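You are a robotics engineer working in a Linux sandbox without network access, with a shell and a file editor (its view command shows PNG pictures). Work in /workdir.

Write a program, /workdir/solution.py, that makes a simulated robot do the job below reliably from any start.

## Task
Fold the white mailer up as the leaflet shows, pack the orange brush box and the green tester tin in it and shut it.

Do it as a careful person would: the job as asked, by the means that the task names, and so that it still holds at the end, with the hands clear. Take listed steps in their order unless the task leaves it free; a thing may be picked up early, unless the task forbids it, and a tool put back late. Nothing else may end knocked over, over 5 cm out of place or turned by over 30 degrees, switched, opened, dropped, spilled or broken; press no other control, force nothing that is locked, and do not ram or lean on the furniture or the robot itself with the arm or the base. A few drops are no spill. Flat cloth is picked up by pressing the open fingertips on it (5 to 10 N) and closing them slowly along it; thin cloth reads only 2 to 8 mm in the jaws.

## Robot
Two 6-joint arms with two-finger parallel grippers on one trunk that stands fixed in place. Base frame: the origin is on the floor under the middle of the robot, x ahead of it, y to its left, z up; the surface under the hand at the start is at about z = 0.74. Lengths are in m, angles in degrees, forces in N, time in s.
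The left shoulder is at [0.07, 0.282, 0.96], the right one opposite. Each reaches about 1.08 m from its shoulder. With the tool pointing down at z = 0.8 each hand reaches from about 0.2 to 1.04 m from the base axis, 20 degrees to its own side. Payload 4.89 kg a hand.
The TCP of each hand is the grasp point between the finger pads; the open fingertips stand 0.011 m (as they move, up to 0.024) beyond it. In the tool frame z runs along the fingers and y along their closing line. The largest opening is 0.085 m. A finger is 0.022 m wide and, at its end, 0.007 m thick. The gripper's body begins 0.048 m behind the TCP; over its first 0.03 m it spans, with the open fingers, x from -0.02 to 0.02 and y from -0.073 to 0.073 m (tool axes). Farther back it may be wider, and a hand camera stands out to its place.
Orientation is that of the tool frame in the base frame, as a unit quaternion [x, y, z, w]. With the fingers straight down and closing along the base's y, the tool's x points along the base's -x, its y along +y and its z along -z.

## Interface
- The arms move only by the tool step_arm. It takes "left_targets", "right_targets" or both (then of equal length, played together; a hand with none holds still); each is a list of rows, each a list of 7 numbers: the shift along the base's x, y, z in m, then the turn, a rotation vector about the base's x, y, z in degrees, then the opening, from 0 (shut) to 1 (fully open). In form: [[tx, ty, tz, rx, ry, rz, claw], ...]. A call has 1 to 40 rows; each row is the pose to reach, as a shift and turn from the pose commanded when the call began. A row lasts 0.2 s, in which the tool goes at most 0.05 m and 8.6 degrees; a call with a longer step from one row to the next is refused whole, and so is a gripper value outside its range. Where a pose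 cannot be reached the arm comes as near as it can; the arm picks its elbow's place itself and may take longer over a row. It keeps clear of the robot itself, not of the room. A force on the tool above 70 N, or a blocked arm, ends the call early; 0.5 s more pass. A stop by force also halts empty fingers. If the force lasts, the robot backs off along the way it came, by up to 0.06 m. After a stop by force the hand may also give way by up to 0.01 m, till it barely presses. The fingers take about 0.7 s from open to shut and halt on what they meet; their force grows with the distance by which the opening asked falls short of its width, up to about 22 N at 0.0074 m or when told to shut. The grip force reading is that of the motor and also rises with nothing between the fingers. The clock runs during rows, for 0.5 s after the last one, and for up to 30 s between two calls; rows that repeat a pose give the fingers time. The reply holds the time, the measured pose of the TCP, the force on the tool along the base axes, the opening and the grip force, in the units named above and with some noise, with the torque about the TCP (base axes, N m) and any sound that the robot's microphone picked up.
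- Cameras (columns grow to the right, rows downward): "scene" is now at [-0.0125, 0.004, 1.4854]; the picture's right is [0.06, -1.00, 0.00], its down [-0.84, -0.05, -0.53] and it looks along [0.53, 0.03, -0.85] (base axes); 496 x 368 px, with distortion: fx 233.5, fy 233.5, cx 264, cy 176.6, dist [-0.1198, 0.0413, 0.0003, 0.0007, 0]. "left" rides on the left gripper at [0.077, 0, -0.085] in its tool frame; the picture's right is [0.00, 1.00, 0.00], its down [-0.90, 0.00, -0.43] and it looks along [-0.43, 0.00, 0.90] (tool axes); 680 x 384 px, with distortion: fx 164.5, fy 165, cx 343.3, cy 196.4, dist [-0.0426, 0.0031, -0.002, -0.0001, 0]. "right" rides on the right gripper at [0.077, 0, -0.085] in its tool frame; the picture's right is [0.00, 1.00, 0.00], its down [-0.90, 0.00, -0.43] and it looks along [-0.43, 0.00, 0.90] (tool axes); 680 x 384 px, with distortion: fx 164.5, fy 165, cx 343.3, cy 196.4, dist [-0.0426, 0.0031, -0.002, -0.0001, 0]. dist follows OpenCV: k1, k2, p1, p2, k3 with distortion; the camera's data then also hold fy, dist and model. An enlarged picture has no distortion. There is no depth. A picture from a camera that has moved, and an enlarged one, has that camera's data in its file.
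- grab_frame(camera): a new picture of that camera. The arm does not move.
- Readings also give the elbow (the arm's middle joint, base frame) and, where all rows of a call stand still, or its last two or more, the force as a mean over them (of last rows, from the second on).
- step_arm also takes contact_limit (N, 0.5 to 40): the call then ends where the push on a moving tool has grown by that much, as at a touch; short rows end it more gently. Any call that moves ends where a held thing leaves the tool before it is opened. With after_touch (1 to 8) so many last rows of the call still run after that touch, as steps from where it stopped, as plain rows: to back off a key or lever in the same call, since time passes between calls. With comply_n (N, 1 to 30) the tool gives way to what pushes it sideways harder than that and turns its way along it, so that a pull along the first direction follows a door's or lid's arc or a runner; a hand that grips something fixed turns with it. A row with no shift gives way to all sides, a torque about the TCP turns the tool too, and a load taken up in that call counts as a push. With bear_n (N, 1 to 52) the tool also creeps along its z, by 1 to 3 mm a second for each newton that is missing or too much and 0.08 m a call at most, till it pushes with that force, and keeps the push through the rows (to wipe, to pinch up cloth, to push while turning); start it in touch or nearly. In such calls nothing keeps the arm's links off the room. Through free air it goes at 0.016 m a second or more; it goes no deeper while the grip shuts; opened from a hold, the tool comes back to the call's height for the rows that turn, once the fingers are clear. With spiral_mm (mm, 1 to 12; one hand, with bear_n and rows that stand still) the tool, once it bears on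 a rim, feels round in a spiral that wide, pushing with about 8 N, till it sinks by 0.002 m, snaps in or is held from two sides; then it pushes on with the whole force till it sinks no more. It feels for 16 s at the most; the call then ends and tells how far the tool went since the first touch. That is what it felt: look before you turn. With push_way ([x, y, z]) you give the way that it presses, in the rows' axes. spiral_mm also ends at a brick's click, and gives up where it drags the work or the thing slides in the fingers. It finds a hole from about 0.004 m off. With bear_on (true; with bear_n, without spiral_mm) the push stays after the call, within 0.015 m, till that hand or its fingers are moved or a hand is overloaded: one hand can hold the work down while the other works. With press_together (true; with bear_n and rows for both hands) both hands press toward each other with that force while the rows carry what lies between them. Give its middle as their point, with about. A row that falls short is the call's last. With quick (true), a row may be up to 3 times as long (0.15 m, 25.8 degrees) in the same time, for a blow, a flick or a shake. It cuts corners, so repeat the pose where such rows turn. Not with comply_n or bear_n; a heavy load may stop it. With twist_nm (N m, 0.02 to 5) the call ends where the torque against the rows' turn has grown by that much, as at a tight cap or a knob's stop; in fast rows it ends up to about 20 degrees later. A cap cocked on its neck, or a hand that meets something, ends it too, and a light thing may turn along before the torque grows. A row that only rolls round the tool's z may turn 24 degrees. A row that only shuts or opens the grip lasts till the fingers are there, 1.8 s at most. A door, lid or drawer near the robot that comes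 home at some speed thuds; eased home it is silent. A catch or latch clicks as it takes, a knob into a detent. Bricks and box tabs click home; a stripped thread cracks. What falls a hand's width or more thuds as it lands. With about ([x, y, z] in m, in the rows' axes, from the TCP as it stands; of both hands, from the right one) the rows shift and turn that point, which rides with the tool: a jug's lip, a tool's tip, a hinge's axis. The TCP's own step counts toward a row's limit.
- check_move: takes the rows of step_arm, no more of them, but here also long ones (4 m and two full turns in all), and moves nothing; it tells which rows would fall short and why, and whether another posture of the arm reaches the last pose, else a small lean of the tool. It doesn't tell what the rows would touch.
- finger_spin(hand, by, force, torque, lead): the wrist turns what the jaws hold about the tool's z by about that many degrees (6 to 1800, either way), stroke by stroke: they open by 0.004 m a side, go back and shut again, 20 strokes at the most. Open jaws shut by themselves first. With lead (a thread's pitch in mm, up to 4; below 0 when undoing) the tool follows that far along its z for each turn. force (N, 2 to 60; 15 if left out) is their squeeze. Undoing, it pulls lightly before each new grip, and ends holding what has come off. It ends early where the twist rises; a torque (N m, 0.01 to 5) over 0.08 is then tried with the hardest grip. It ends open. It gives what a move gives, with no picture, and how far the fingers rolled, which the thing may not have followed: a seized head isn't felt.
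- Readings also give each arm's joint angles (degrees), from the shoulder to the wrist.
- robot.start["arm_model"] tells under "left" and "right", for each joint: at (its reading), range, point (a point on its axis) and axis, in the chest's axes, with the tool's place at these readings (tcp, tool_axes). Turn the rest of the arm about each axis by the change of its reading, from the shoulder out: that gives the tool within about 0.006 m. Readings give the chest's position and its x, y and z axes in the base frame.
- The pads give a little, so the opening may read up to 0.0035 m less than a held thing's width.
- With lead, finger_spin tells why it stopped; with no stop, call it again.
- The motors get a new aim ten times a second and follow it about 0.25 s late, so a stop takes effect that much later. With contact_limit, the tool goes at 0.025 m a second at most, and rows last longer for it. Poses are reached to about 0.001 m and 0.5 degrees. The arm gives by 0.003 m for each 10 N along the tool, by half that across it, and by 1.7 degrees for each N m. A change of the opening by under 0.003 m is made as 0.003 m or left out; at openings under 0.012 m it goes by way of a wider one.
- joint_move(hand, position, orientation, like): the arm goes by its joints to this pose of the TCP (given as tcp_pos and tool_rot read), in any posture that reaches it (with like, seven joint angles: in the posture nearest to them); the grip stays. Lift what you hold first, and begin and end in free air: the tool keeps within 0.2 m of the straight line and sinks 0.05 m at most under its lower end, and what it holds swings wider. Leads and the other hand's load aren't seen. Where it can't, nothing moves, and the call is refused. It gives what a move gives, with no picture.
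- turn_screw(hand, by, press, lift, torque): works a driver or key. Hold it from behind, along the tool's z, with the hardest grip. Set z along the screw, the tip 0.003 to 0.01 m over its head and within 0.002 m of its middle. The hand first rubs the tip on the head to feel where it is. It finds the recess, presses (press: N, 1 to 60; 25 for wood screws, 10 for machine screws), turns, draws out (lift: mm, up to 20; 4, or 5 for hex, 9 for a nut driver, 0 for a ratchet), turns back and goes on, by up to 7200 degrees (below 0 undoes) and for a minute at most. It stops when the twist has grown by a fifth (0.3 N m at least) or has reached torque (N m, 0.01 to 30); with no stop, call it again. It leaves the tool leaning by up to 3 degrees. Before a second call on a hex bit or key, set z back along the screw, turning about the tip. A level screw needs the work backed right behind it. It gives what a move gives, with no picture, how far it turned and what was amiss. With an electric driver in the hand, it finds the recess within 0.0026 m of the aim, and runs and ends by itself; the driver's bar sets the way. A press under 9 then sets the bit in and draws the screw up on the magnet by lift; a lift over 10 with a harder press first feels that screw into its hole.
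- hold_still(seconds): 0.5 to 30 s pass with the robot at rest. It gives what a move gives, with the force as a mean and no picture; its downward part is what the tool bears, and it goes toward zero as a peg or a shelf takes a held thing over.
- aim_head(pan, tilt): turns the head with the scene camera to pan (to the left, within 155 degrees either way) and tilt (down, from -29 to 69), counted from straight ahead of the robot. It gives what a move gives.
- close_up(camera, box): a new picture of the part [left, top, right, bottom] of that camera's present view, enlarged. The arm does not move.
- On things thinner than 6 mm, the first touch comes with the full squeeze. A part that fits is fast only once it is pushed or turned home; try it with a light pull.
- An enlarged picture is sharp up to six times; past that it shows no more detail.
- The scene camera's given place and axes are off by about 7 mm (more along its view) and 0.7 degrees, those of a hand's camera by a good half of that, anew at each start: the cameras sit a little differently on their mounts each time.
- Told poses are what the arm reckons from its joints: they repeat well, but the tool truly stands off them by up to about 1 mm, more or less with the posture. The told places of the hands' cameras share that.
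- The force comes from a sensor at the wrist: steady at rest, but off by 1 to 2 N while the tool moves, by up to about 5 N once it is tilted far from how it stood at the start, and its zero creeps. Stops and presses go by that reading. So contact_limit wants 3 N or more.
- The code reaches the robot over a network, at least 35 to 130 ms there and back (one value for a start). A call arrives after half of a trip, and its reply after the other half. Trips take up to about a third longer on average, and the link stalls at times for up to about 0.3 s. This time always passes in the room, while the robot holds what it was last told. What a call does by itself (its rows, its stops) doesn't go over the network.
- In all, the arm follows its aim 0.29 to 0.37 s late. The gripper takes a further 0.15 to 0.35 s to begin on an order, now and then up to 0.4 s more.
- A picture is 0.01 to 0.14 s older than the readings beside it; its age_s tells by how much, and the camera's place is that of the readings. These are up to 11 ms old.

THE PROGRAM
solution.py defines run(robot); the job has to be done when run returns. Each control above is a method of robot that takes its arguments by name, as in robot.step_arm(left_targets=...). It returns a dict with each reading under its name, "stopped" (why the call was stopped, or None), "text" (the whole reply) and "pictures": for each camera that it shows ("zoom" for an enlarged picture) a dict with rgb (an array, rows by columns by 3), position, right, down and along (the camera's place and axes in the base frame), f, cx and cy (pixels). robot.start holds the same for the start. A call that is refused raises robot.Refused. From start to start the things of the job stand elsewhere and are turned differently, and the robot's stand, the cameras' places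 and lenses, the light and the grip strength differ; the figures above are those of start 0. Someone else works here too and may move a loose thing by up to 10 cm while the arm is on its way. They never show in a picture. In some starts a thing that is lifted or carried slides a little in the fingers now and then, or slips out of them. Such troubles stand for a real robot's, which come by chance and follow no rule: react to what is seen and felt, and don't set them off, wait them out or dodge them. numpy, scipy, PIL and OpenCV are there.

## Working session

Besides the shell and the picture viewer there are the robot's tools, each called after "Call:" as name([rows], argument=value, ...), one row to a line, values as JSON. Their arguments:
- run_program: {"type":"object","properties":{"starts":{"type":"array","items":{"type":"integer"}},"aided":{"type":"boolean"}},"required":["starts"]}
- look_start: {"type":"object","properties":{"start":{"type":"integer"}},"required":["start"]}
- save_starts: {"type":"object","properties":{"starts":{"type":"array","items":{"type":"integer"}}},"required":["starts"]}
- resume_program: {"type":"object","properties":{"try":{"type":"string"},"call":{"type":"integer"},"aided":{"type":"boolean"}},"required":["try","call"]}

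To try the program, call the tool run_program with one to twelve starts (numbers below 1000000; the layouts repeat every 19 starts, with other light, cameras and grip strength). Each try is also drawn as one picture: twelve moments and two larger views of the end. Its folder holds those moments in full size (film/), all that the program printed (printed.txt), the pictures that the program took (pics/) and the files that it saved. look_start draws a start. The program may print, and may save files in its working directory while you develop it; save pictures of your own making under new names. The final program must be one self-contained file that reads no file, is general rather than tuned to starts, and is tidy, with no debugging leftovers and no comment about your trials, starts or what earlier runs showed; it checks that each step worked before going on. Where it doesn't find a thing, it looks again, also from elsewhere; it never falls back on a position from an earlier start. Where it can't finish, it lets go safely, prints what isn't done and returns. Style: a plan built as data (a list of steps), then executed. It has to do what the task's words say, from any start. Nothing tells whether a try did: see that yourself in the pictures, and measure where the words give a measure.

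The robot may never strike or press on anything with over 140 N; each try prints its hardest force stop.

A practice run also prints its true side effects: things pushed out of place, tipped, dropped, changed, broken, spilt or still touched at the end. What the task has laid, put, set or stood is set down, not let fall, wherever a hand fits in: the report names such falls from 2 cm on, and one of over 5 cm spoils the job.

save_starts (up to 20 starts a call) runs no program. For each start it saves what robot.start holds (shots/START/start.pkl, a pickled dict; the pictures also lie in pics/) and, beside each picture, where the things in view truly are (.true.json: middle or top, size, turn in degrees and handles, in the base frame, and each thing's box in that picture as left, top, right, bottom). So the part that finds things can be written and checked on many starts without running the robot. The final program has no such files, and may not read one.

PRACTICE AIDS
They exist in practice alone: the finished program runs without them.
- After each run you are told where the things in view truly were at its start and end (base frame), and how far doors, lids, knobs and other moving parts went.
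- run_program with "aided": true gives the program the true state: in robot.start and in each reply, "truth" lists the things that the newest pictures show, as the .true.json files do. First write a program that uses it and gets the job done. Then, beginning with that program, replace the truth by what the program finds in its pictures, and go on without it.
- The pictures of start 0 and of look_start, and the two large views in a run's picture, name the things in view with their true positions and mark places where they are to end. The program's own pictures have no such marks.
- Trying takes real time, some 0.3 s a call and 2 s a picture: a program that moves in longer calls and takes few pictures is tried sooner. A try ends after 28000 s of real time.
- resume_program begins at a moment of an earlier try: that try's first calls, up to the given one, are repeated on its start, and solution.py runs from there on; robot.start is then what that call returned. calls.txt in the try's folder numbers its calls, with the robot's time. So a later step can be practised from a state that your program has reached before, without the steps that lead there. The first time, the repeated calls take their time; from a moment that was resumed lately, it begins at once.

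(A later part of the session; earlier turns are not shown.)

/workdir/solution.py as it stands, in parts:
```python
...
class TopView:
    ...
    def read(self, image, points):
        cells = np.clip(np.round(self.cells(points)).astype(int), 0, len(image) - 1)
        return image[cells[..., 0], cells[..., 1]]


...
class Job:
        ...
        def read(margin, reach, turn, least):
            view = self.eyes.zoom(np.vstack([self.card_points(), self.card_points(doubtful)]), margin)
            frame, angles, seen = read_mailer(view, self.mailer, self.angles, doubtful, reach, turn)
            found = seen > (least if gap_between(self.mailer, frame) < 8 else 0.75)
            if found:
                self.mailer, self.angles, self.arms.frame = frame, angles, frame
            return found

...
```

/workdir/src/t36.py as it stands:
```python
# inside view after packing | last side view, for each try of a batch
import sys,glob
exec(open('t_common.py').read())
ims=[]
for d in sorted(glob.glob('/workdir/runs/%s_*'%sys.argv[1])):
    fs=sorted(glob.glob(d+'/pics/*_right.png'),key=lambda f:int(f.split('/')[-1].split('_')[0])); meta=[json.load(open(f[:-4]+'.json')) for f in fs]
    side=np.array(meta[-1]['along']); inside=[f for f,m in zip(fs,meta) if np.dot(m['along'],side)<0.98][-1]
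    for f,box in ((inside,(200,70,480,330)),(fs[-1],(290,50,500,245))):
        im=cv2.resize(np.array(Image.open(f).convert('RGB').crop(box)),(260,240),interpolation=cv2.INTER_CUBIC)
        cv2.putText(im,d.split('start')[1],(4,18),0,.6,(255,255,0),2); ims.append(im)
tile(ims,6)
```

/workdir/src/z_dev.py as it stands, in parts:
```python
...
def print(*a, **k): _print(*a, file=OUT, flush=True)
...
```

Call:
run_program(starts=[112,113,114,115,116,117,118,131,132,139])

```text
start 112: the program ran to its end; ended at 1003 s after 391 calls; force stops 0; side effects: none; picture: runs/069_start112/film.png
truly, at the start (base frame, m): white mailer middle [0.545, -0.06, 0.741], turned -126.0 degrees; orange brush box middle [0.449, -0.348, 0.748], turned -113.0 degrees; white mailer inside top [0.548, -0.063, 0.742], turned -126.0 degrees; green tester tin middle [0.708, 0.138, 0.748], turned 84.0 degrees; white mailer left front ear middle [0.545, 0.072, 0.741], turned to -0.0 degrees (shut 90.0, open 0.0); white mailer left wall top middle [0.629, 0.054, 0.741], turned to 0.0 degrees (shut 90.0, open 0.0); white mailer left inner wall middle [0.646, 0.077, 0.741], turned to 0.0 degrees (shut 90.0, open 0.0); white mailer left outer wall middle [0.612, 0.031, 0.741], turned to -0.0 degrees (shut 90.0, open 0.0); white mailer front wall middle [0.48, -0.013, 0.741], turned to 0.0 degrees (shut 90.0, open 0.0); white cup liner middle [0.535, -0.53, 0.769], turned -90.0 degrees; white mailer right lid wing middle [0.617, -0.235, 0.741], turned to 0.0 degrees (shut 90.0, open 0.0); white mailer right back ear middle [0.545, -0.193, 0.741], turned to 0.0 degrees (shut 90.0, open 0.0); white mailer left back ear middle [0.672, -0.021, 0.741], turned to 0.0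 degrees (shut 90.0, open 0.0); white mailer right inner wall middle [0.443, -0.198, 0.741], turned to 0.0 degrees (shut 90.0, open 0.0); white mailer right wall top middle [0.46, -0.175, 0.741], turned to 0.0 degrees (shut 90.0, open 0.0); grey outer cup middle [0.625, -0.535, 0.772], turned -90.0 degrees
truly, at the end (base frame, m): white mailer middle [0.485, -0.002, 0.741], turned -88.0 degrees; green tester tin middle [0.507, -0.002, 0.75], turned 118.0 degrees; green strainer middle [0.445, -0.535, 0.751], turned -90.0 degrees; white cup liner middle [0.535, -0.53, 0.769], turned -90.0 degrees; yellow cup lid middle [0.455, -0.61, 0.758], turned -90.0 degrees; grey outer cup middle [0.625, -0.535, 0.772], turned -90.0 degrees; needle spring middle [0.45, -0.685, 0.758], turned -90.0 degrees; paint needle middle [0.45, -0.735, 0.775], turned -90.0 degrees; white mailer right wall top middle [0.488, -0.086, 0.795], turned to 88.3 degrees (shut 90.0, open 0.0); parts block middle [0.45, -0.74, 0.748], turned -90.0 degrees; white mailer left wall top middle [0.482, 0.081, 0.795], turned to 89.0 degrees (shut 90.0, open 0.0); white mailer right outer wall middle [0.489, -0.088, 0.768], turned to 89.5 degrees (shut 90.0, open 0.0); white mailer left outer wall middle [0.482, 0.084, 0.768], turned to 89.5 degrees (shut 90.0, open 0.0); white mailer left front ear middle [0.452, 0.08, 0.767], turned to 89.5 degrees (shut 90.0, open 0.0); black cup collar middle [0.675, -0.63, 0.748], turned 90.0 degrees; white mailer right inner wall middle [0.488, -0.083, 0.769], turned to 90.9 degrees (shut 90.0, open 0.0)
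truly, parts that move: white mailer left front ear turns from 90 (shut) to 0 (open) degrees: -0 at the start, -19.4 to 149.6 on the way, 89.5 at the end; white mailer left wall top turns from 90 (shut) to 0 (open) degrees: 0 at the start, 0 to 102.7 on the way, 89 at the end; white mailer left inner wall turns from 90 (shut) to 0 (open) degrees: 0 at the start, 0 to 95.6 on the way, 90.3 at the end; white mailer left outer wall turns from 90 (shut) to 0 (open) degrees: -0 at the start, -0 to 90.3 on the way, 89.5 at the end; white mailer front wall turns from 90 (shut) to 0 (open) degrees: 0 at the start, 0 to 145.8 on the way, 89.3 at the end; white mailer right lid wing turns from 90 (shut) to 0 (open) degrees: 0 at the start, 0 to 150.5 on the way, 88.9 at the end; white mailer right back ear turns from 90 (shut) to 0 (open) degrees: 0 at the start, -4.2 to 141.6 on the way, 89.5 at the end; white mailer left back ear turns from 90 (shut) to 0 (open) degrees: 0 at the start, -1.3 to 147.4 on the way, 89.5 at the end
The mailer is folded, packed and shut.

start 113: the program ran to its end; ended at 1052 s after 413 calls; force stops 0; side effects: none; picture: runs/069_start113/film.png
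truly, at the start (base frame, m): white mailer middle [0.346, -0.151, 0.741], turned -82.0 degrees; orange brush box middle [0.591, -0.297, 0.748], turned -165.0 degrees; white mailer inside top [0.35, -0.151, 0.742], turned -82.0 degrees; green tester tin middle [0.483, 0.176, 0.748], turned -132.0 degrees; mailer leaflet middle [0.736, -0.006, 0.873], turned -85.0 degrees; white mailer left lid wing middle [0.493, -0.033, 0.741], turned to 0.0 degrees (shut 90.0, open 0.0); grey outer cup middle [0.475, -0.485, 0.772], turned -90.0 degrees; white mailer tuck flap middle [0.58, -0.12, 0.741], turned to -0.0 degrees (shut 90.0, open 0.0); white mailer left back ear middle [0.41, -0.035, 0.741], turned to 0.0 degrees (shut 90.0, open 0.0); white mailer lid middle [0.505, -0.13, 0.741], turned to -0.0 degrees (shut 90.0, open 0.0); spray gun leaflet middle [0.694, -0.69, 0.873], turned -90.0 degrees; black cup collar middle [0.525, -0.58, 0.748], turned 90.0 degrees; white mailer back wall middle [0.426, -0.14, 0.741], turned to -0.0 degrees (shut 90.0, open 0.0); white mailer right lid wing middle [0.519, -0.226, 0.741], turned to 0.0 degrees (shut 90.0, open 0.0); white mailer left inner wall middle [0.323, 0.019, 0.741], turned to 0.0 degrees (shut 90.0, open 0.0); white mailer left wall top middle [0.327, -0.01, 0.741], turned to 0.0 degrees (shut 90.0, open 0.0)
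truly, at the end (base frame, m): white mailer middle [0.464, 0.144, 0.741], turned -85.0 degrees; orange brush box middle [0.435, 0.139, 0.75], turned -85.0 degrees; white mailer inside top [0.468, 0.144, 0.742], turned -85.0 degrees; green tester tin middle [0.485, 0.143, 0.75], turned 173.0 degrees; white cup liner middle [0.385, -0.48, 0.769], turned -90.0 degrees; grey outer cup middle [0.475, -0.485, 0.772], turned -90.0 degrees; white mailer left wall top middle [0.457, 0.227, 0.795], turned to 88.4 degrees (shut 90.0, open 0.0); green strainer middle [0.295, -0.485, 0.751], turned -90.0 degrees; white mailer left outer wall middle [0.457, 0.23, 0.768], turned to 89.5 degrees (shut 90.0, open 0.0); yellow cup lid middle [0.305, -0.56, 0.758], turned -90.0 degrees; white mailer left front ear middle [0.427, 0.225, 0.767], turned to 89.5 degrees (shut 90.0, open 0.0); white mailer left lid wing middle [0.457, 0.22, 0.773], turned to 92.3 degrees (shut 90.0, open 0.0); white mailer left inner wall middle [0.457, 0.224, 0.769], turned to 90.8 degrees (shut 90.0, open 0.0); white mailer left back ear middle [0.487, 0.23, 0.766], turned to 89.5 degrees (shut 90.0, open 0.0); black cup collar middle [0.525, -0.58, 0.748], turned 90.0 degrees; needle spring middle [0.3, -0.635, 0.758], turned -90.0 degrees
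truly, parts that move: white mailer left lid wing turns from 90 (shut) to 0 (open) degrees: 0 at the start, -1 to 156.6 on the way, 92.3 at the end; white mailer tuck flap turns from 90 (shut) to 0 (open) degrees: -0 at the start, -0 to 110 on the way, 88.6 at the end; white mailer left back ear turns from 90 (shut) to 0 (open) degrees: 0 at the start, -1.2 to 146.4 on the way, 89.5 at the end; white mailer lid turns from 90 (shut) to 0 (open) degrees: -0 at the start, -5.2 to 91 on the way, 91 at the end; white mailer back wall turns from 90 (shut) to 0 (open) degrees: -0 at the start, -0.1 to 95.8 on the way, 91.1 at the end; white mailer right lid wing turns from 90 (shut) to 0 (open) degrees: 0 at the start, -0.1 to 151.2 on the way, 89 at the end; white mailer left inner wall turns from 90 (shut) to 0 (open) degrees: 0 at the start, 0 to 106.5 on the way, 90.8 at the end; white mailer left wall top turns from 90 (shut) to 0 (open) degrees: 0 at the start, 0 to 103.4 on the way, 88.4 at the end
The mailer is folded, packed and shut.

start 114: the program ran to its end; ended at 983 s after 402 calls; force stops 0; side effects: none; picture: runs/069_start114/film.png
truly, at the start (base frame, m): white mailer middle [0.388, 0.047, 0.741], turned -97.0 degrees; orange brush box middle [0.485, -0.24, 0.748], turned -40.0 degrees; white mailer inside top [0.392, 0.047, 0.742], turned -97.0 degrees; green tester tin middle [0.537, 0.221, 0.748], turned 90.0 degrees; grey outer cup middle [0.525, -0.435, 0.772], turned -90.0 degrees; white mailer right lid wing middle [0.536, -0.07, 0.741], turned to 0.0 degrees (shut 90.0, open 0.0); white mailer left lid wing middle [0.561, 0.123, 0.741], turned to 0.0 degrees (shut 90.0, open 0.0); mailer leaflet middle [0.818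, 0.009, 0.873], turned -91.0 degrees; white mailer right back ear middle [0.453, -0.069, 0.741], turned to 0.0 degrees (shut 90.0, open 0.0); white cup liner middle [0.435, -0.43, 0.769], turned -90.0 degrees; white mailer tuck flap middle [0.622, 0.017, 0.741], turned to -0.0 degrees (shut 90.0, open 0.0); white mailer left back ear middle [0.48, 0.143, 0.741], turned to 0.0 degrees (shut 90.0, open 0.0); white mailer lid middle [0.547, 0.027, 0.741], turned to -0.0 degrees (shut 90.0, open 0.0); white mailer left inner wall middle [0.41, 0.217, 0.741], turned to 0.0 degrees (shut 90.0, open 0.0); white mailer right inner wall middle [0.366, -0.122, 0.741], turned to 0.0 degrees (shut 90.0, open 0.0); white mailer left wall top middle [0.407, 0.188, 0.741], turned to 0.0 degrees (shut 90.0, open 0.0)
truly, at the end (base frame, m): white mailer middle [0.46, -0.001, 0.741], turned -88.0 degrees; orange brush box middle [0.431, -0.001, 0.75], turned 92.0 degrees; green tester tin middle [0.481, 0.001, 0.75], turned 122.0 degrees; white cup liner middle [0.435, -0.43, 0.769], turned -90.0 degrees; grey outer cup middle [0.525, -0.435, 0.772], turned -90.0 degrees; green strainer middle [0.345, -0.435, 0.751], turned -90.0 degrees; yellow cup lid middle [0.355, -0.51, 0.758], turned -90.0 degrees; needle spring middle [0.35, -0.585, 0.758], turned -90.0 degrees; black cup collar middle [0.575, -0.53, 0.748], turned 90.0 degrees; paint needle middle [0.35, -0.635, 0.775], turned -90.0 degrees; parts block middle [0.35, -0.64, 0.748], turned -90.0 degrees; white mailer right wall top middle [0.463, -0.084, 0.795], turned to 88.6 degrees (shut 90.0, open 0.0); white mailer left wall top middle [0.457, 0.083, 0.795], turned to 89.4 degrees (shut 90.0, open 0.0); white mailer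 right front ear middle [0.433, -0.085, 0.767], turned to 89.5 degrees (shut 90.0, open 0.0); white mailer right outer wall middle [0.463, -0.087, 0.768], turned to 89.5 degrees (shut 90.0, open 0.0); white mailer left outer wall middle [0.457, 0.085, 0.768], turned to 89.5 degrees (shut 90.0, open 0.0)
truly, parts that move: white mailer right lid wing turns from 90 (shut) to 0 (open) degrees: 0 at the start, 0 to 151.1 on the way, 88.9 at the end; white mailer left lid wing turns from 90 (shut) to 0 (open) degrees: 0 at the start, -0.2 to 151.1 on the way, 88.9 at the end; white mailer right back ear turns from 90 (shut) to 0 (open) degrees: 0 at the start, -4.1 to 140.9 on the way, 89.5 at the end; white mailer tuck flap turns from 90 (shut) to 0 (open) degrees: -0 at the start, -0 to 108.1 on the way, 88.9 at the end; white mailer left back ear turns from 90 (shut) to 0 (open) degrees: 0 at the start, -1.2 to 144 on the way, 89.5 at the end; white mailer lid turns from 90 (shut) to 0 (open) degrees: -0 at the start, -4.9 to 90.6 on the way, 90.6 at the end; white mailer left inner wall turns from 90 (shut) to 0 (open) degrees: 0 at the start, 0 to 100 on the way, 89.8 at the end; white mailer right inner wall turns from 90 (shut) to 0 (open) degrees: 0 at the start, 0 to 106.1 on the way, 90.6 at the end
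The mailer is folded, packed and shut.

start 115: the program ran to its end; ended at 957 s after 386 calls; force stops 0; side effects: none; picture: runs/069_start115/film.png
truly, at the start (base frame, m): white mailer middle [0.422, 0.033, 0.741], turned -86.0 degrees; orange brush box middle [0.543, -0.263, 0.748], turned -52.0 degrees; white mailer inside top [0.426, 0.033, 0.742], turned -86.0 degrees; green tester tin middle [0.65, 0.277, 0.748], turned -140.0 degrees; grey outer cup middle [0.575, -0.385, 0.772], turned -90.0 degrees; mailer leaflet middle [0.825, -0.032, 0.873], turned -102.0 degrees; black cup collar middle [0.625, -0.48, 0.748], turned 90.0 degrees; white cup liner middle [0.485, -0.38, 0.769], turned -90.0 degrees; white mailer left back ear middle [0.494, 0.144, 0.741], turned to 0.0 degrees (shut 90.0, open 0.0); white mailer left lid wing middle [0.577, 0.14, 0.741], turned to 0.0 degrees (shut 90.0, open 0.0); white mailer left wall top middle [0.413, 0.175, 0.741], turned to 0.0 degrees (shut 90.0, open 0.0); white mailer right lid wing middle [0.59, -0.054, 0.741], turned to 0.0 degrees (shut 90.0, open 0.0); white mailer left inner wall middle [0.411, 0.204, 0.741], turned to 0.0 degrees (shut 90.0, open 0.0); white mailer left outer wall middle [0.415, 0.145, 0.741], turned to -0.0 degrees (shut 90.0, open 0.0); white mailer back wall middle [0.503, 0.038, 0.741], turned to -0.0 degrees (shut 90.0, open 0.0); white mailer lid middle [0.582, 0.043, 0.741], turned to -0.0 degrees (shut 90.0, open 0.0)
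truly, at the end (base frame, m): white mailer middle [0.474, -0.001, 0.741], turned -93.0 degrees; orange brush box middle [0.445, 0.001, 0.75], turned 86.0 degrees; green tester tin middle [0.495, -0.003, 0.75], turned -120.0 degrees; white cup liner middle [0.485, -0.38, 0.769], turned -90.0 degrees; yellow cup lid middle [0.405, -0.46, 0.758], turned -90.0 degrees; green strainer middle [0.395, -0.385, 0.751], turned -90.0 degrees; needle spring middle [0.4, -0.535, 0.758], turned -90.0 degrees; grey outer cup middle [0.575, -0.385, 0.772], turned -90.0 degrees; paint needle middle [0.4, -0.585, 0.775], turned -90.0 degrees; parts block middle [0.4, -0.59, 0.748], turned -90.0 degrees; black cup collar middle [0.625, -0.48, 0.748], turned 90.0 degrees; white mailer right wall top middle [0.469, -0.085, 0.795], turned to 88.5 degrees (shut 90.0, open 0.0); white mailer left wall top middle [0.478, 0.082, 0.795], turned to 88.5 degrees (shut 90.0, open 0.0); white mailer right outer wall middle [0.469, -0.087, 0.768], turned to 89.5 degrees (shut 90.0, open 0.0); white mailer right front ear middle [0.439, -0.083, 0.767], turned to 89.5 degrees (shut 90.0, open 0.0); white mailer left front ear middle [0.448, 0.084, 0.767], turned to 89.5 degrees (shut 90.0, open 0.0)
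truly, parts that move: white mailer left back ear turns from 90 (shut) to 0 (open) degrees: 0 at the start, -1.2 to 142.8 on the way, 89.5 at the end; white mailer left lid wing turns from 90 (shut) to 0 (open) degrees: 0 at the start, 0 to 153.6 on the way, 90.4 at the end; white mailer left wall top turns from 90 (shut) to 0 (open) degrees: 0 at the start, 0 to 102.3 on the way, 88.5 at the end; white mailer right lid wing turns from 90 (shut) to 0 (open) degrees: 0 at the start, 0 to 157.3 on the way, 92.6 at the end; white mailer left inner wall turns from 90 (shut) to 0 (open) degrees: 0 at the start, 0 to 99 on the way, 90.7 at the end; white mailer left outer wall turns from 90 (shut) to 0 (open) degrees: -0 at the start, -0 to 90.5 on the way, 89.5 at the end; white mailer back wall turns from 90 (shut) to 0 (open) degrees: -0 at the start, -0 to 96.8 on the way, 91.1 at the end; white mailer lid turns from 90 (shut) to 0 (open) degrees: -0 at the start, -4.8 to 91.2 on the way, 91.2 at the end
raise the front wall: the green tester tin has been moved
The mailer is folded, packed and shut.

start 116: the program ran to its end; ended at 941 s after 384 calls; force stops 0; side effects: none; picture: runs/069_start116/film.png
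truly, at the start (base frame, m): white mailer middle [0.399, 0.064, 0.741], turned -114.0 degrees; orange brush box middle [0.494, -0.19, 0.748], turned 178.0 degrees; white mailer inside top [0.403, 0.062, 0.742], turned -114.0 degrees; green tester tin middle [0.547, 0.27, 0.748], turned 129.0 degrees; grey outer cup middle [0.525, -0.385, 0.772], turned -90.0 degrees; mailer leaflet middle [0.768, -0.021, 0.873], turned -104.0 degrees; white mailer right lid wing middle [0.508, -0.09, 0.741], turned to 0.0 degrees (shut 90.0, open 0.0); white cup liner middle [0.435, -0.38, 0.769], turned -90.0 degrees; white mailer left inner wall middle [0.468, 0.221, 0.741], turned to 0.0 degrees (shut 90.0, open 0.0); white mailer tuck flap middle [0.615, -0.031, 0.741], turned to -0.0 degrees (shut 90.0, open 0.0); white mailer left wall top middle [0.456, 0.194, 0.741], turned to 0.0 degrees (shut 90.0, open 0.0); black cup collar middle [0.575, -0.48, 0.748], turned 90.0 degrees; white mailer lid middle [0.545, 0.0, 0.741], turned to -0.0 degrees (shut 90.0, open 0.0); white mailer right back ear middle [0.428, -0.065, 0.741], turned to 0.0 degrees (shut 90.0, open 0.0); white mailer left outer wall middle [0.444, 0.167, 0.741], turned to -0.0 degrees (shut 90.0, open 0.0); white mailer left back ear middle [0.514, 0.13, 0.741], turned to 0.0 degrees (shut 90.0, open 0.0)
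truly, at the end (base frame, m): white mailer middle [0.441, 0.04, 0.741], turned -92.0 degrees; orange brush box middle [0.413, 0.041, 0.75], turned -92.0 degrees; green tester tin middle [0.462, 0.039, 0.75], turned 157.0 degrees; white cup liner middle [0.435, -0.38, 0.769], turned -90.0 degrees; yellow cup lid middle [0.355, -0.46, 0.758], turned -90.0 degrees; grey outer cup middle [0.525, -0.385, 0.772], turned -90.0 degrees; green strainer middle [0.345, -0.385, 0.751], turned -90.0 degrees; needle spring middle [0.35, -0.535, 0.758], turned -90.0 degrees; paint needle middle [0.35, -0.585, 0.775], turned -90.0 degrees; black cup collar middle [0.575, -0.48, 0.748], turned 90.0 degrees; parts block middle [0.35, -0.59, 0.748], turned -90.0 degrees; white mailer left wall top middle [0.444, 0.124, 0.795], turned to 88.7 degrees (shut 90.0, open 0.0); white mailer left outer wall middle [0.444, 0.126, 0.768], turned to 89.5 degrees (shut 90.0, open 0.0); white mailer left front ear middle [0.413, 0.125, 0.767], turned to 89.5 degrees (shut 90.0, open 0.0); white mailer left inner wall middle [0.444, 0.121, 0.769], turned to 90.5 degrees (shut 90.0, open 0.0); white mailer left lid wing middle [0.443, 0.117, 0.773], turned to 91.2 degrees (shut 90.0, open 0.0)
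truly, parts that move: white mailer right lid wing turns from 90 (shut) to 0 (open) degrees: 0 at the start, 0 to 150.5 on the way, 88.9 at the end; white mailer left inner wall turns from 90 (shut) to 0 (open) degrees: 0 at the start, 0 to 96.9 on the way, 90.5 at the end; white mailer tuck flap turns from 90 (shut) to 0 (open) degrees: -0 at the start, -0 to 109.5 on the way, 88.8 at the end; white mailer left wall top turns from 90 (shut) to 0 (open) degrees: 0 at the start, 0 to 103.4 on the way, 88.7 at the end; white mailer lid turns from 90 (shut) to 0 (open) degrees: -0 at the start, -5.1 to 90.8 on the way, 90.8 at the end; white mailer right back ear turns from 90 (shut) to 0 (open) degrees: 0 at the start, -4.3 to 142.2 on the way, 89.5 at the end; white mailer left outer wall turns from 90 (shut) to 0 (open) degrees: -0 at the start, -0 to 90.4 on the way, 89.5 at the end; white mailer left back ear turns from 90 (shut) to 0 (open) degrees: 0 at the start, -1.3 to 144.4 on the way, 89.5 at the end
The mailer is folded, packed and shut.

start 117: the program ran to its end; ended at 995 s after 405 calls; force stops 0; side effects: none; picture: runs/069_start117/film.png
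truly, at the start (base frame, m): white mailer middle [0.35, 0.046, 0.741], turned -64.0 degrees; orange brush box middle [0.407, -0.245, 0.748], turned -48.0 degrees; white mailer inside top [0.354, 0.048, 0.742], turned -64.0 degrees; green tester tin middle [0.557, 0.202, 0.75], turned 153.0 degrees; mailer leaflet middle [0.766, 0.043, 0.873], turned -90.0 degrees; grey outer cup middle [0.525, -0.435, 0.772], turned -90.0 degrees; white mailer right inner wall middle [0.425, -0.108, 0.741], turned to -0.0 degrees (shut 90.0, open 0.0); white cup liner middle [0.435, -0.43, 0.769], turned -90.0 degrees; white mailer tuck flap middle [0.563, 0.149, 0.741], turned to -0.0 degrees (shut 90.0, open 0.0); white mailer right wall top middle [0.413, -0.082, 0.741], turned to -0.0 degrees (shut 90.0, open 0.0); white mailer right outer wall middle [0.4, -0.056, 0.741], turned to -0.0 degrees (shut 90.0, open 0.0); white mailer right back ear middle [0.468, -0.015, 0.741], turned to -0.0 degrees (shut 90.0, open 0.0); white mailer lid middle [0.494, 0.116, 0.741], turned to -0.0 degrees (shut 90.0, open 0.0); white mailer left lid wing middle [0.453, 0.204, 0.741], turned to 0.0 degrees (shut 90.0, open 0.0); white mailer right front ear middle [0.326, -0.084, 0.741], turned to -0.0 degrees (shut 90.0, open 0.0); green strainer middle [0.345, -0.435, 0.751], turned -90.0 degrees
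truly, at the end (base frame, m): white mailer middle [0.414, 0.063, 0.741], turned -96.0 degrees; green tester tin middle [0.433, 0.061, 0.75], turned 117.0 degrees; white cup liner middle [0.435, -0.43, 0.769], turned -90.0 degrees; grey outer cup middle [0.525, -0.435, 0.772], turned -90.0 degrees; green strainer middle [0.345, -0.435, 0.751], turned -90.0 degrees; yellow cup lid middle [0.355, -0.51, 0.758], turned -90.0 degrees; needle spring middle [0.35, -0.585, 0.758], turned -90.0 degrees; black cup collar middle [0.575, -0.53, 0.748], turned 90.0 degrees; paint needle middle [0.35, -0.635, 0.775], turned -90.0 degrees; parts block middle [0.35, -0.64, 0.748], turned -90.0 degrees; white mailer left wall top middle [0.422, 0.146, 0.795], turned to 88.7 degrees (shut 90.0, open 0.0); white mailer left outer wall middle [0.422, 0.148, 0.768], turned to 89.5 degrees (shut 90.0, open 0.0); white mailer left lid wing middle [0.42, 0.14, 0.774], turned to 89.7 degrees (shut 90.0, open 0.0); white mailer left inner wall middle [0.422, 0.143, 0.769], turned to 90.5 degrees (shut 90.0, open 0.0); white mailer lid middle [0.414, 0.063, 0.794], turned to 89.9 degrees (shut 90.0, open 0.0); white mailer tuck flap middle [0.362, 0.068, 0.769], turned to 89.6 degrees (shut 90.0, open 0.0)
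truly, parts that move: white mailer right inner wall turns from 90 (shut) to 0 (open) degrees: -0 at the start, -0 to 104 on the way, 90.2 at the end; white mailer tuck flap turns from 90 (shut) to 0 (open) degrees: -0 at the start, -0 to 111.7 on the way, 89.6 at the end; white mailer right wall top turns from 90 (shut) to 0 (open) degrees: -0 at the start, -0.6 to 103.4 on the way, 89 at the end; white mailer right outer wall turns from 90 (shut) to 0 (open) degrees: -0 at the start, -0 to 90.4 on the way, 89.5 at the end; white mailer right back ear turns from 90 (shut) to 0 (open) degrees: -0 at the start, -4.1 to 145.3 on the way, 89.5 at the end; white mailer lid turns from 90 (shut) to 0 (open) degrees: -0 at the start, -4.8 to 89.9 on the way, 89.9 at the end; white mailer left lid wing turns from 90 (shut) to 0 (open) degrees: 0 at the start, 0 to 152.6 on the way, 89.7 at the end; white mailer right front ear turns from 90 (shut) to 0 (open) degrees: -0 at the start, -20.1 to 148.9 on the way, 89.5 at the end
raise the front wall: the orange brush box has been moved
The mailer is folded, packed and shut.

start 118: the program ran to its end; ended at 976 s after 403 calls; force stops 0; side effects: none; picture: runs/069_start118/film.png
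truly, at the start (base frame, m): white mailer middle [0.468, -0.037, 0.741], turned -108.0 degrees; orange brush box middle [0.573, -0.195, 0.75], turned 175.0 degrees; white mailer inside top [0.472, -0.038, 0.742], turned -108.0 degrees; green tester tin middle [0.681, 0.238, 0.748], turned 174.0 degrees; white mailer right back ear middle [0.509, -0.163, 0.741], turned to -0.0 degrees (shut 90.0, open 0.0); white mailer right lid wing middle [0.591, -0.18, 0.741], turned to -0.0 degrees (shut 90.0, open 0.0); white mailer right wall top middle [0.423, -0.172, 0.741], turned to 0.0 degrees (shut 90.0, open 0.0); white mailer right inner wall middle [0.414, -0.199, 0.741], turned to 0.0 degrees (shut 90.0, open 0.0); white mailer right outer wall middle [0.433, -0.144, 0.741], turned to 0.0 degrees (shut 90.0, open 0.0); white cup liner middle [0.535, -0.38, 0.769], turned -90.0 degrees; white mailer back wall middle [0.545, -0.062, 0.741], turned to -0.0 degrees (shut 90.0, open 0.0); white mailer left inner wall middle [0.522, 0.126, 0.741], turned to -0.0 degrees (shut 90.0, open 0.0); white mailer lid middle [0.62, -0.087, 0.741], turned to -0.0 degrees (shut 90.0, open 0.0); grey outer cup middle [0.625, -0.385, 0.772], turned -90.0 degrees; green strainer middle [0.445, -0.385, 0.751], turned -90.0 degrees; white mailer right front ear middle [0.36, -0.113, 0.741], turned to -0.0 degrees (shut 90.0, open 0.0)
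truly, at the end (base frame, m): white mailer middle [0.489, -0.001, 0.741], turned -88.0 degrees; orange brush box middle [0.462, -0.003, 0.75], turned -88.0 degrees; white mailer inside top [0.493, -0.001, 0.742], turned -88.0 degrees; green tester tin middle [0.51, -0.002, 0.75], turned -155.0 degrees; yellow cup lid middle [0.455, -0.46, 0.758], turned -90.0 degrees; green strainer middle [0.445, -0.385, 0.751], turned -90.0 degrees; white cup liner middle [0.535, -0.38, 0.769], turned -90.0 degrees; needle spring middle [0.45, -0.535, 0.758], turned -90.0 degrees; paint needle middle [0.45, -0.585, 0.775], turned -90.0 degrees; parts block middle [0.45, -0.59, 0.748], turned -90.0 degrees; grey outer cup middle [0.625, -0.385, 0.772], turned -90.0 degrees; black cup collar middle [0.675, -0.48, 0.748], turned 90.0 degrees; white mailer right wall top middle [0.492, -0.085, 0.795], turned to 88.7 degrees (shut 90.0, open 0.0); white mailer left wall top middle [0.487, 0.083, 0.795], turned to 88.5 degrees (shut 90.0, open 0.0); white mailer right front ear middle [0.461, -0.085, 0.767], turned to 89.5 degrees (shut 90.0, open 0.0); white mailer left front ear middle [0.456, 0.082, 0.767], turned to 89.5 degrees (shut 90.0, open 0.0)
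truly, parts that move: white mailer right back ear turns from 90 (shut) to 0 (open) degrees: -0 at the start, -4.1 to 144.9 on the way, 89.5 at the end; white mailer right lid wing turns from 90 (shut) to 0 (open) degrees: -0 at the start, -0.1 to 152.3 on the way, 89.6 at the end; white mailer right wall top turns from 90 (shut) to 0 (open) degrees: 0 at the start, -0.5 to 103.4 on the way, 88.7 at the end; white mailer right inner wall turns from 90 (shut) to 0 (open) degrees: 0 at the start, 0 to 105.9 on the way, 90.6 at the end; white mailer right outer wall turns from 90 (shut) to 0 (open) degrees: 0 at the start, 0 to 90.4 on the way, 89.5 at the end; white mailer back wall turns from 90 (shut) to 0 (open) degrees: -0 at the start, -0.1 to 96.1 on the way, 91.2 at the end; white mailer left inner wall turns from 90 (shut) to 0 (open) degrees: -0 at the start, -0 to 96.7 on the way, 90.7 at the end; white mailer lid turns from 90 (shut) to 0 (open) degrees: -0 at the start, -5.6 to 91 on the way, 91 at the end
The mailer is folded, packed and shut.

start 131: the program ran to its end; ended at 996 s after 392 calls; force stops 0; side effects: none; picture: runs/069_start131/film.png
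truly, at the start (base frame, m): white mailer middle [0.545, -0.06, 0.741], turned -126.0 degrees; orange brush box middle [0.449, -0.348, 0.748], turned -113.0 degrees; white mailer inside top [0.548, -0.063, 0.742], turned -126.0 degrees; green tester tin middle [0.708, 0.138, 0.748], turned 84.0 degrees; white cup liner middle [0.535, -0.53, 0.769], turned -90.0 degrees; grey outer cup middle [0.625, -0.535, 0.772], turned -90.0 degrees; white mailer left front ear middle [0.545, 0.072, 0.741], turned to -0.0 degrees (shut 90.0, open 0.0); green strainer middle [0.445, -0.535, 0.751], turned -90.0 degrees; white mailer left wall top middle [0.629, 0.054, 0.741], turned to 0.0 degrees (shut 90.0, open 0.0); white mailer left outer wall middle [0.612, 0.031, 0.741], turned to -0.0 degrees (shut 90.0, open 0.0); white mailer right lid wing middle [0.617, -0.235, 0.741], turned to 0.0 degrees (shut 90.0, open 0.0); white mailer left inner wall middle [0.646, 0.077, 0.741], turned to 0.0 degrees (shut 90.0, open 0.0); white mailer front wall middle [0.48, -0.013, 0.741], turned to 0.0 degrees (shut 90.0, open 0.0); white mailer right back ear middle [0.545, -0.193, 0.741], turned to 0.0 degrees (shut 90.0, open 0.0); yellow cup lid middle [0.455, -0.61, 0.758], turned -90.0 degrees; white mailer left back ear middle [0.672, -0.021, 0.741], turned to 0.0 degrees (shut 90.0, open 0.0)
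truly, at the end (base frame, m): white mailer middle [0.485, -0.002, 0.741], turned -88.0 degrees; green tester tin middle [0.508, -0.002, 0.75], turned 117.0 degrees; green strainer middle [0.445, -0.535, 0.751], turned -90.0 degrees; white cup liner middle [0.535, -0.53, 0.769], turned -90.0 degrees; yellow cup lid middle [0.455, -0.61, 0.758], turned -90.0 degrees; grey outer cup middle [0.625, -0.535, 0.772], turned -90.0 degrees; needle spring middle [0.45, -0.685, 0.758], turned -90.0 degrees; paint needle middle [0.45, -0.735, 0.775], turned -90.0 degrees; white mailer right wall top middle [0.489, -0.086, 0.795], turned to 88.8 degrees (shut 90.0, open 0.0); parts block middle [0.45, -0.74, 0.748], turned -90.0 degrees; white mailer left wall top middle [0.482, 0.082, 0.795], turned to 88.4 degrees (shut 90.0, open 0.0); white mailer right front ear middle [0.458, -0.087, 0.767], turned to 89.5 degrees (shut 90.0, open 0.0); white mailer right outer wall middle [0.489, -0.088, 0.768], turned to 89.5 degrees (shut 90.0, open 0.0); white mailer left outer wall middle [0.482, 0.084, 0.768], turned to 89.5 degrees (shut 90.0, open 0.0); white mailer left front ear middle [0.451, 0.08, 0.767], turned to 89.5 degrees (shut 90.0, open 0.0); white mailer right inner wall middle [0.489, -0.083, 0.769], turned to 90.5 degrees (shut 90.0, open 0.0)
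truly, parts that move: white mailer left front ear turns from 90 (shut) to 0 (open) degrees: -0 at the start, -22.2 to 149 on the way, 89.5 at the end; white mailer left wall top turns from 90 (shut) to 0 (open) degrees: 0 at the start, 0 to 102.1 on the way, 88.4 at the end; white mailer left outer wall turns from 90 (shut) to 0 (open) degrees: -0 at the start, -0 to 90 on the way, 89.5 at the end; white mailer right lid wing turns from 90 (shut) to 0 (open) degrees: 0 at the start, 0 to 153.6 on the way, 90.5 at the end; white mailer left inner wall turns from 90 (shut) to 0 (open) degrees: 0 at the start, 0 to 108 on the way, 90.8 at the end; white mailer front wall turns from 90 (shut) to 0 (open) degrees: 0 at the start, 0 to 147 on the way, 89.2 at the end; white mailer right back ear turns from 90 (shut) to 0 (open) degrees: 0 at the start, -4.3 to 142.9 on the way, 89.5 at the end; white mailer left back ear turns from 90 (shut) to 0 (open) degrees: 0 at the start, -1.3 to 145 on the way, 89.5 at the end
The mailer is folded, packed and shut.

start 132: the program ran to its end; ended at 1003 s after 397 calls; force stops 0; side effects: none; picture: runs/069_start132/film.png
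truly, at the start (base frame, m): white mailer middle [0.346, -0.151, 0.741], turned -82.0 degrees; orange brush box middle [0.591, -0.297, 0.748], turned -165.0 degrees; white mailer inside top [0.35, -0.151, 0.742], turned -82.0 degrees; green tester tin middle [0.483, 0.176, 0.748], turned -132.0 degrees; mailer leaflet middle [0.736, -0.006, 0.873], turned -85.0 degrees; grey outer cup middle [0.475, -0.485, 0.772], turned -90.0 degrees; black cup collar middle [0.525, -0.58, 0.748], turned 90.0 degrees; white cup liner middle [0.385, -0.48, 0.769], turned -90.0 degrees; spray gun leaflet middle [0.694, -0.69, 0.873], turned -90.0 degrees; white mailer right lid wing middle [0.519, -0.226, 0.741], turned to 0.0 degrees (shut 90.0, open 0.0); white mailer right back ear middle [0.438, -0.246, 0.741], turned to 0.0 degrees (shut 90.0, open 0.0); white mailer right inner wall middle [0.369, -0.321, 0.741], turned to 0.0 degrees (shut 90.0, open 0.0); white mailer left lid wing middle [0.493, -0.033, 0.741], turned to 0.0 degrees (shut 90.0, open 0.0); white mailer right wall top middle [0.365, -0.292, 0.741], turned to 0.0 degrees (shut 90.0, open 0.0); white mailer right outer wall middle [0.361, -0.263, 0.741], turned to -0.0 degrees (shut 90.0, open 0.0); green strainer middle [0.295, -0.485, 0.751], turned -90.0 degrees
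truly, at the end (base frame, m): white mailer middle [0.487, 0.128, 0.741], turned -78.0 degrees; orange brush box middle [0.458, 0.122, 0.75], turned -79.0 degrees; white mailer inside top [0.491, 0.129, 0.742], turned -78.0 degrees; green tester tin middle [0.507, 0.13, 0.75], turned -180.0 degrees; white cup liner middle [0.385, -0.48, 0.769], turned -90.0 degrees; grey outer cup middle [0.475, -0.485, 0.772], turned -90.0 degrees; green strainer middle [0.295, -0.485, 0.751], turned -90.0 degrees; white mailer left wall top middle [0.47, 0.21, 0.795], turned to 87.4 degrees (shut 90.0, open 0.0); yellow cup lid middle [0.305, -0.56, 0.758], turned -90.0 degrees; black cup collar middle [0.525, -0.58, 0.748], turned 90.0 degrees; white mailer left outer wall middle [0.469, 0.212, 0.768], turned to 89.5 degrees (shut 90.0, open 0.0); white mailer left inner wall middle [0.47, 0.207, 0.769], turned to 91.9 degrees (shut 90.0, open 0.0); white mailer left lid wing middle [0.471, 0.203, 0.773], turned to 94.0 degrees (shut 90.0, open 0.0); white mailer left front ear middle [0.44, 0.204, 0.767], turned to 89.5 degrees (shut 90.0, open 0.0); white mailer left back ear middle [0.499, 0.216, 0.766], turned to 89.5 degrees (shut 90.0, open 0.0); needle spring middle [0.3, -0.635, 0.758], turned -90.0 degrees
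truly, parts that move: white mailer right lid wing turns from 90 (shut) to 0 (open) degrees: 0 at the start, 0 to 151.1 on the way, 89 at the end; white mailer right back ear turns from 90 (shut) to 0 (open) degrees: 0 at the start, -4.3 to 141.1 on the way, 89.5 at the end; white mailer right inner wall turns from 90 (shut) to 0 (open) degrees: 0 at the start, 0 to 105.1 on the way, 90.9 at the end; white mailer left lid wing turns from 90 (shut) to 0 (open) degrees: 0 at the start, -0.3 to 159.6 on the way, 94 at the end; white mailer right wall top turns from 90 (shut) to 0 (open) degrees: 0 at the start, -0.3 to 101.5 on the way, 88.4 at the end; white mailer right outer wall turns from 90 (shut) to 0 (open) degrees: -0 at the start, -0.2 to 90.1 on the way, 89.5 at the end; white mailer lid turns from 90 (shut) to 0 (open) degrees: -0 at the start, -4.5 to 91.1 on the way, 91.1 at the end; white mailer right front ear turns from 90 (shut) to 0 (open) degrees: -0 at the start, -18.6 to 147.5 on the way, 89.5 at the end
The mailer is folded, packed and shut.

start 139: the program ran to its end; ended at 975 s after 390 calls; force stops 0; side effects: none; picture: runs/069_start139/film.png
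truly, at the start (base frame, m): white mailer middle [0.351, 0.038, 0.741], turned -86.0 degrees; orange brush box middle [0.438, -0.25, 0.748], turned 80.0 degrees; white mailer inside top [0.355, 0.038, 0.742], turned -86.0 degrees; green tester tin middle [0.539, 0.246, 0.748], turned -95.0 degrees; mailer leaflet middle [0.747, -0.08, 0.873], turned -106.0 degrees; white mailer right lid wing middle [0.519, -0.05, 0.741], turned to 0.0 degrees (shut 90.0, open 0.0); white mailer tuck flap middle [0.587, 0.052, 0.741], turned to -0.0 degrees (shut 90.0, open 0.0); white mailer right back ear middle [0.437, -0.064, 0.741], turned to 0.0 degrees (shut 90.0, open 0.0); white mailer lid middle [0.511, 0.048, 0.741], turned to -0.0 degrees (shut 90.0, open 0.0); grey outer cup middle [0.525, -0.435, 0.772], turned -90.0 degrees; white mailer right inner wall middle [0.362, -0.133, 0.741], turned to 0.0 degrees (shut 90.0, open 0.0); white mailer right wall top middle [0.36, -0.104, 0.741], turned to 0.0 degrees (shut 90.0, open 0.0); white mailer back wall middle [0.432, 0.043, 0.741], turned to -0.0 degrees (shut 90.0, open 0.0); white mailer left lid wing middle [0.506, 0.145, 0.741], turned to 0.0 degrees (shut 90.0, open 0.0); white mailer right outer wall middle [0.358, -0.075, 0.741], turned to -0.0 degrees (shut 90.0, open 0.0); white cup liner middle [0.435, -0.43, 0.769], turned -90.0 degrees
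truly, at the end (base frame, m): white mailer middle [0.433, 0.03, 0.741], turned -89.0 degrees; orange brush box middle [0.406, 0.03, 0.75], turned 91.0 degrees; green tester tin middle [0.455, 0.03, 0.75], turned -64.0 degrees; white cup liner middle [0.435, -0.43, 0.769], turned -90.0 degrees; grey outer cup middle [0.525, -0.435, 0.772], turned -90.0 degrees; green strainer middle [0.345, -0.435, 0.751], turned -90.0 degrees; yellow cup lid middle [0.355, -0.51, 0.758], turned -90.0 degrees; needle spring middle [0.35, -0.585, 0.758], turned -90.0 degrees; black cup collar middle [0.575, -0.53, 0.748], turned 90.0 degrees; paint needle middle [0.35, -0.635, 0.775], turned -90.0 degrees; parts block middle [0.35, -0.64, 0.748], turned -90.0 degrees; white mailer left wall top middle [0.432, 0.114, 0.795], turned to 89.0 degrees (shut 90.0, open 0.0); white mailer left outer wall middle [0.432, 0.116, 0.768], turned to 89.5 degrees (shut 90.0, open 0.0); white mailer left front ear middle [0.402, 0.113, 0.767], turned to 89.5 degrees (shut 90.0, open 0.0); white mailer left lid wing middle [0.431, 0.108, 0.774], turned to 88.9 degrees (shut 90.0, open 0.0); white mailer left inner wall middle [0.432, 0.111, 0.769], turned to 90.2 degrees (shut 90.0, open 0.0)
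truly, parts that move: white mailer right lid wing turns from 90 (shut) to 0 (open) degrees: 0 at the start, 0 to 154.4 on the way, 90.9 at the end; white mailer tuck flap turns from 90 (shut) to 0 (open) degrees: -0 at the start, -0 to 109.7 on the way, 89.1 at the end; white mailer right back ear turns from 90 (shut) to 0 (open) degrees: 0 at the start, -4.4 to 144.8 on the way, 89.5 at the end; white mailer lid turns from 90 (shut) to 0 (open) degrees: -0 at the start, -5.1 to 90.5 on the way, 90.5 at the end; white mailer right inner wall turns from 90 (shut) to 0 (open) degrees: 0 at the start, 0 to 107 on the way, 89.9 at the end; white mailer right wall top turns from 90 (shut) to 0 (open) degrees: 0 at the start, -0.5 to 103.2 on the way, 89.3 at the end; white mailer back wall turns from 90 (shut) to 0 (open) degrees: -0 at the start, -0 to 97 on the way, 91.1 at the end; white mailer left lid wing turns from 90 (shut) to 0 (open) degrees: 0 at the start, 0 to 150.7 on the way, 88.9 at the end
The mailer is folded, packed and shut.
```

```bash
cd /workdir; cmp solution.py dev/final_067.py && echo same; cd src; python3 t36.py 069; ls -la /workdir/pics/m.png
```

```text
same
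-rw-r--r-- 1 agent agent 1525894 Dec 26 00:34 /workdir/pics/m.png
```

View /workdir/pics/m.png

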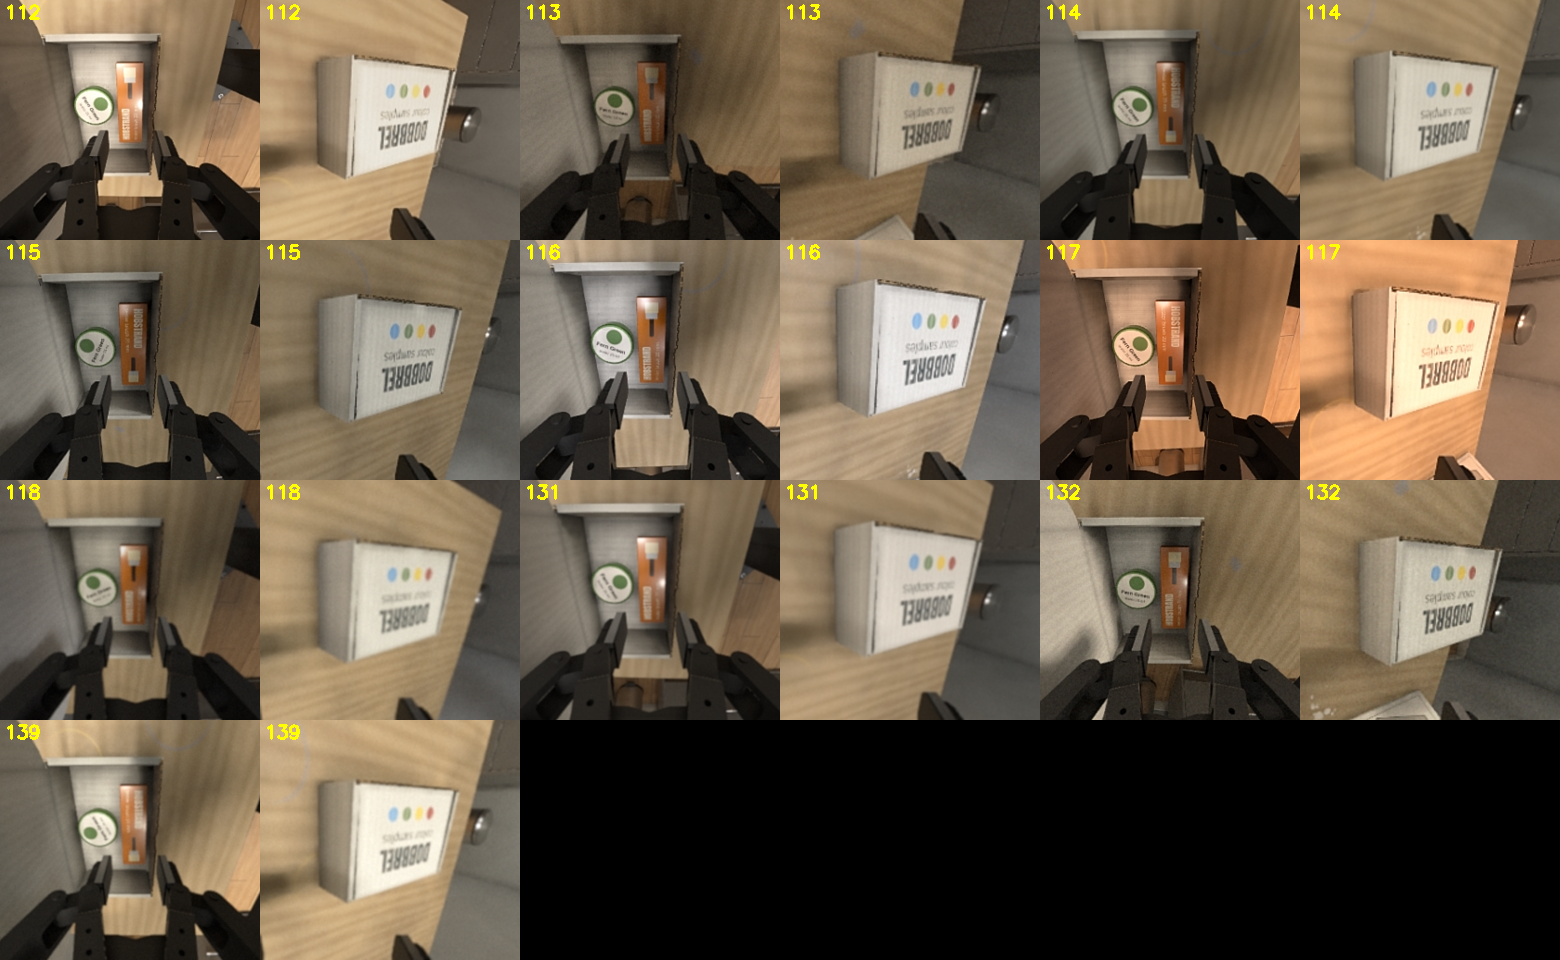

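```bash
cd /workdir; cat src/t36.py; ls; ls tries 2>/dev/null | tail -30
```

```text
# inside view after packing | last side view, for each try of a batch
import sys,glob
exec(open('t_common.py').read())
ims=[]
for d in sorted(glob.glob('/workdir/runs/%s_*'%sys.argv[1])):
    fs=sorted(glob.glob(d+'/pics/*_right.png'),key=lambda f:int(f.split('/')[-1].split('_')[0])); meta=[json.load(open(f[:-4]+'.json')) for f in fs]
    side=np.array(meta[-1]['along']); inside=[f for f,m in zip(fs,meta) if np.dot(m['along'],side)<0.98][-1]
    for f,box in ((inside,(200,70,480,330)),(fs[-1],(290,50,500,245))):
        im=cv2.resize(np.array(Image.open(f).convert('RGB').crop(box)),(260,240),interpolation=cv2.INTER_CUBIC)
        cv2.putText(im,d.split('start')[1],(4,18),0,.6,(255,255,0),2); ims.append(im)
tile(ims,6)
__pycache__
dev
pics
runs
shots
solution.py
src
start0
```

```bash
cd /workdir/runs; for d in 067_* 069_*; do echo "== $d"; cat $d/printed.txt | cut -c1-200; done; ls 069_* -d; ls $(ls -d 069_* | head -1); python3 -c "import ast;ast.parse(open('/workdir/solution.py').read());print('ok')"; grep -nE "open\(|pickle|truth|imwrite|\.save\(" /workdir/solution.py
```

```text
== 067_start100
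The mailer is folded, packed and shut.
== 067_start101
raise the front wall: the right hand has lost what it held
The mailer is folded, packed and shut.
== 067_start102
The mailer is folded, packed and shut.
== 067_start103
The mailer is folded, packed and shut.
== 067_start104
The mailer is folded, packed and shut.
== 067_start105
The mailer is folded, packed and shut.
== 067_start106
The mailer is folded, packed and shut.
== 067_start107
The mailer is folded, packed and shut.
== 067_start108
raise the front wall: the green tester tin has been moved
The mailer is folded, packed and shut.
== 067_start109
raise the front wall: the orange brush box has been moved
The mailer is folded, packed and shut.
== 067_start110
raise the front wall: the green tester tin does not come to stand where it should
The mailer is folded, packed and shut.
== 067_start111
raise the front wall: the green tester tin has been moved
The mailer is folded, packed and shut.
== 069_start112
The mailer is folded, packed and shut.
== 069_start113
The mailer is folded, packed and shut.
== 069_start114
The mailer is folded, packed and shut.
== 069_start115
raise the front wall: the green tester tin has been moved
The mailer is folded, packed and shut.
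== 069_start116
The mailer is folded, packed and shut.
== 069_start117
raise the front wall: the orange brush box has been moved
The mailer is folded, packed and shut.
== 069_start118
The mailer is folded, packed and shut.
== 069_start131
The mailer is folded, packed and shut.
== 069_start132
The mailer is folded, packed and shut.
== 069_start139
The mailer is folded, packed and shut.
069_start112
069_start113
069_start114
069_start115
069_start116
069_start117
069_start118
069_start131
069_start132
069_start139
calls.txt
film
film.png
pics
printed.txt
solution.py
ok
```

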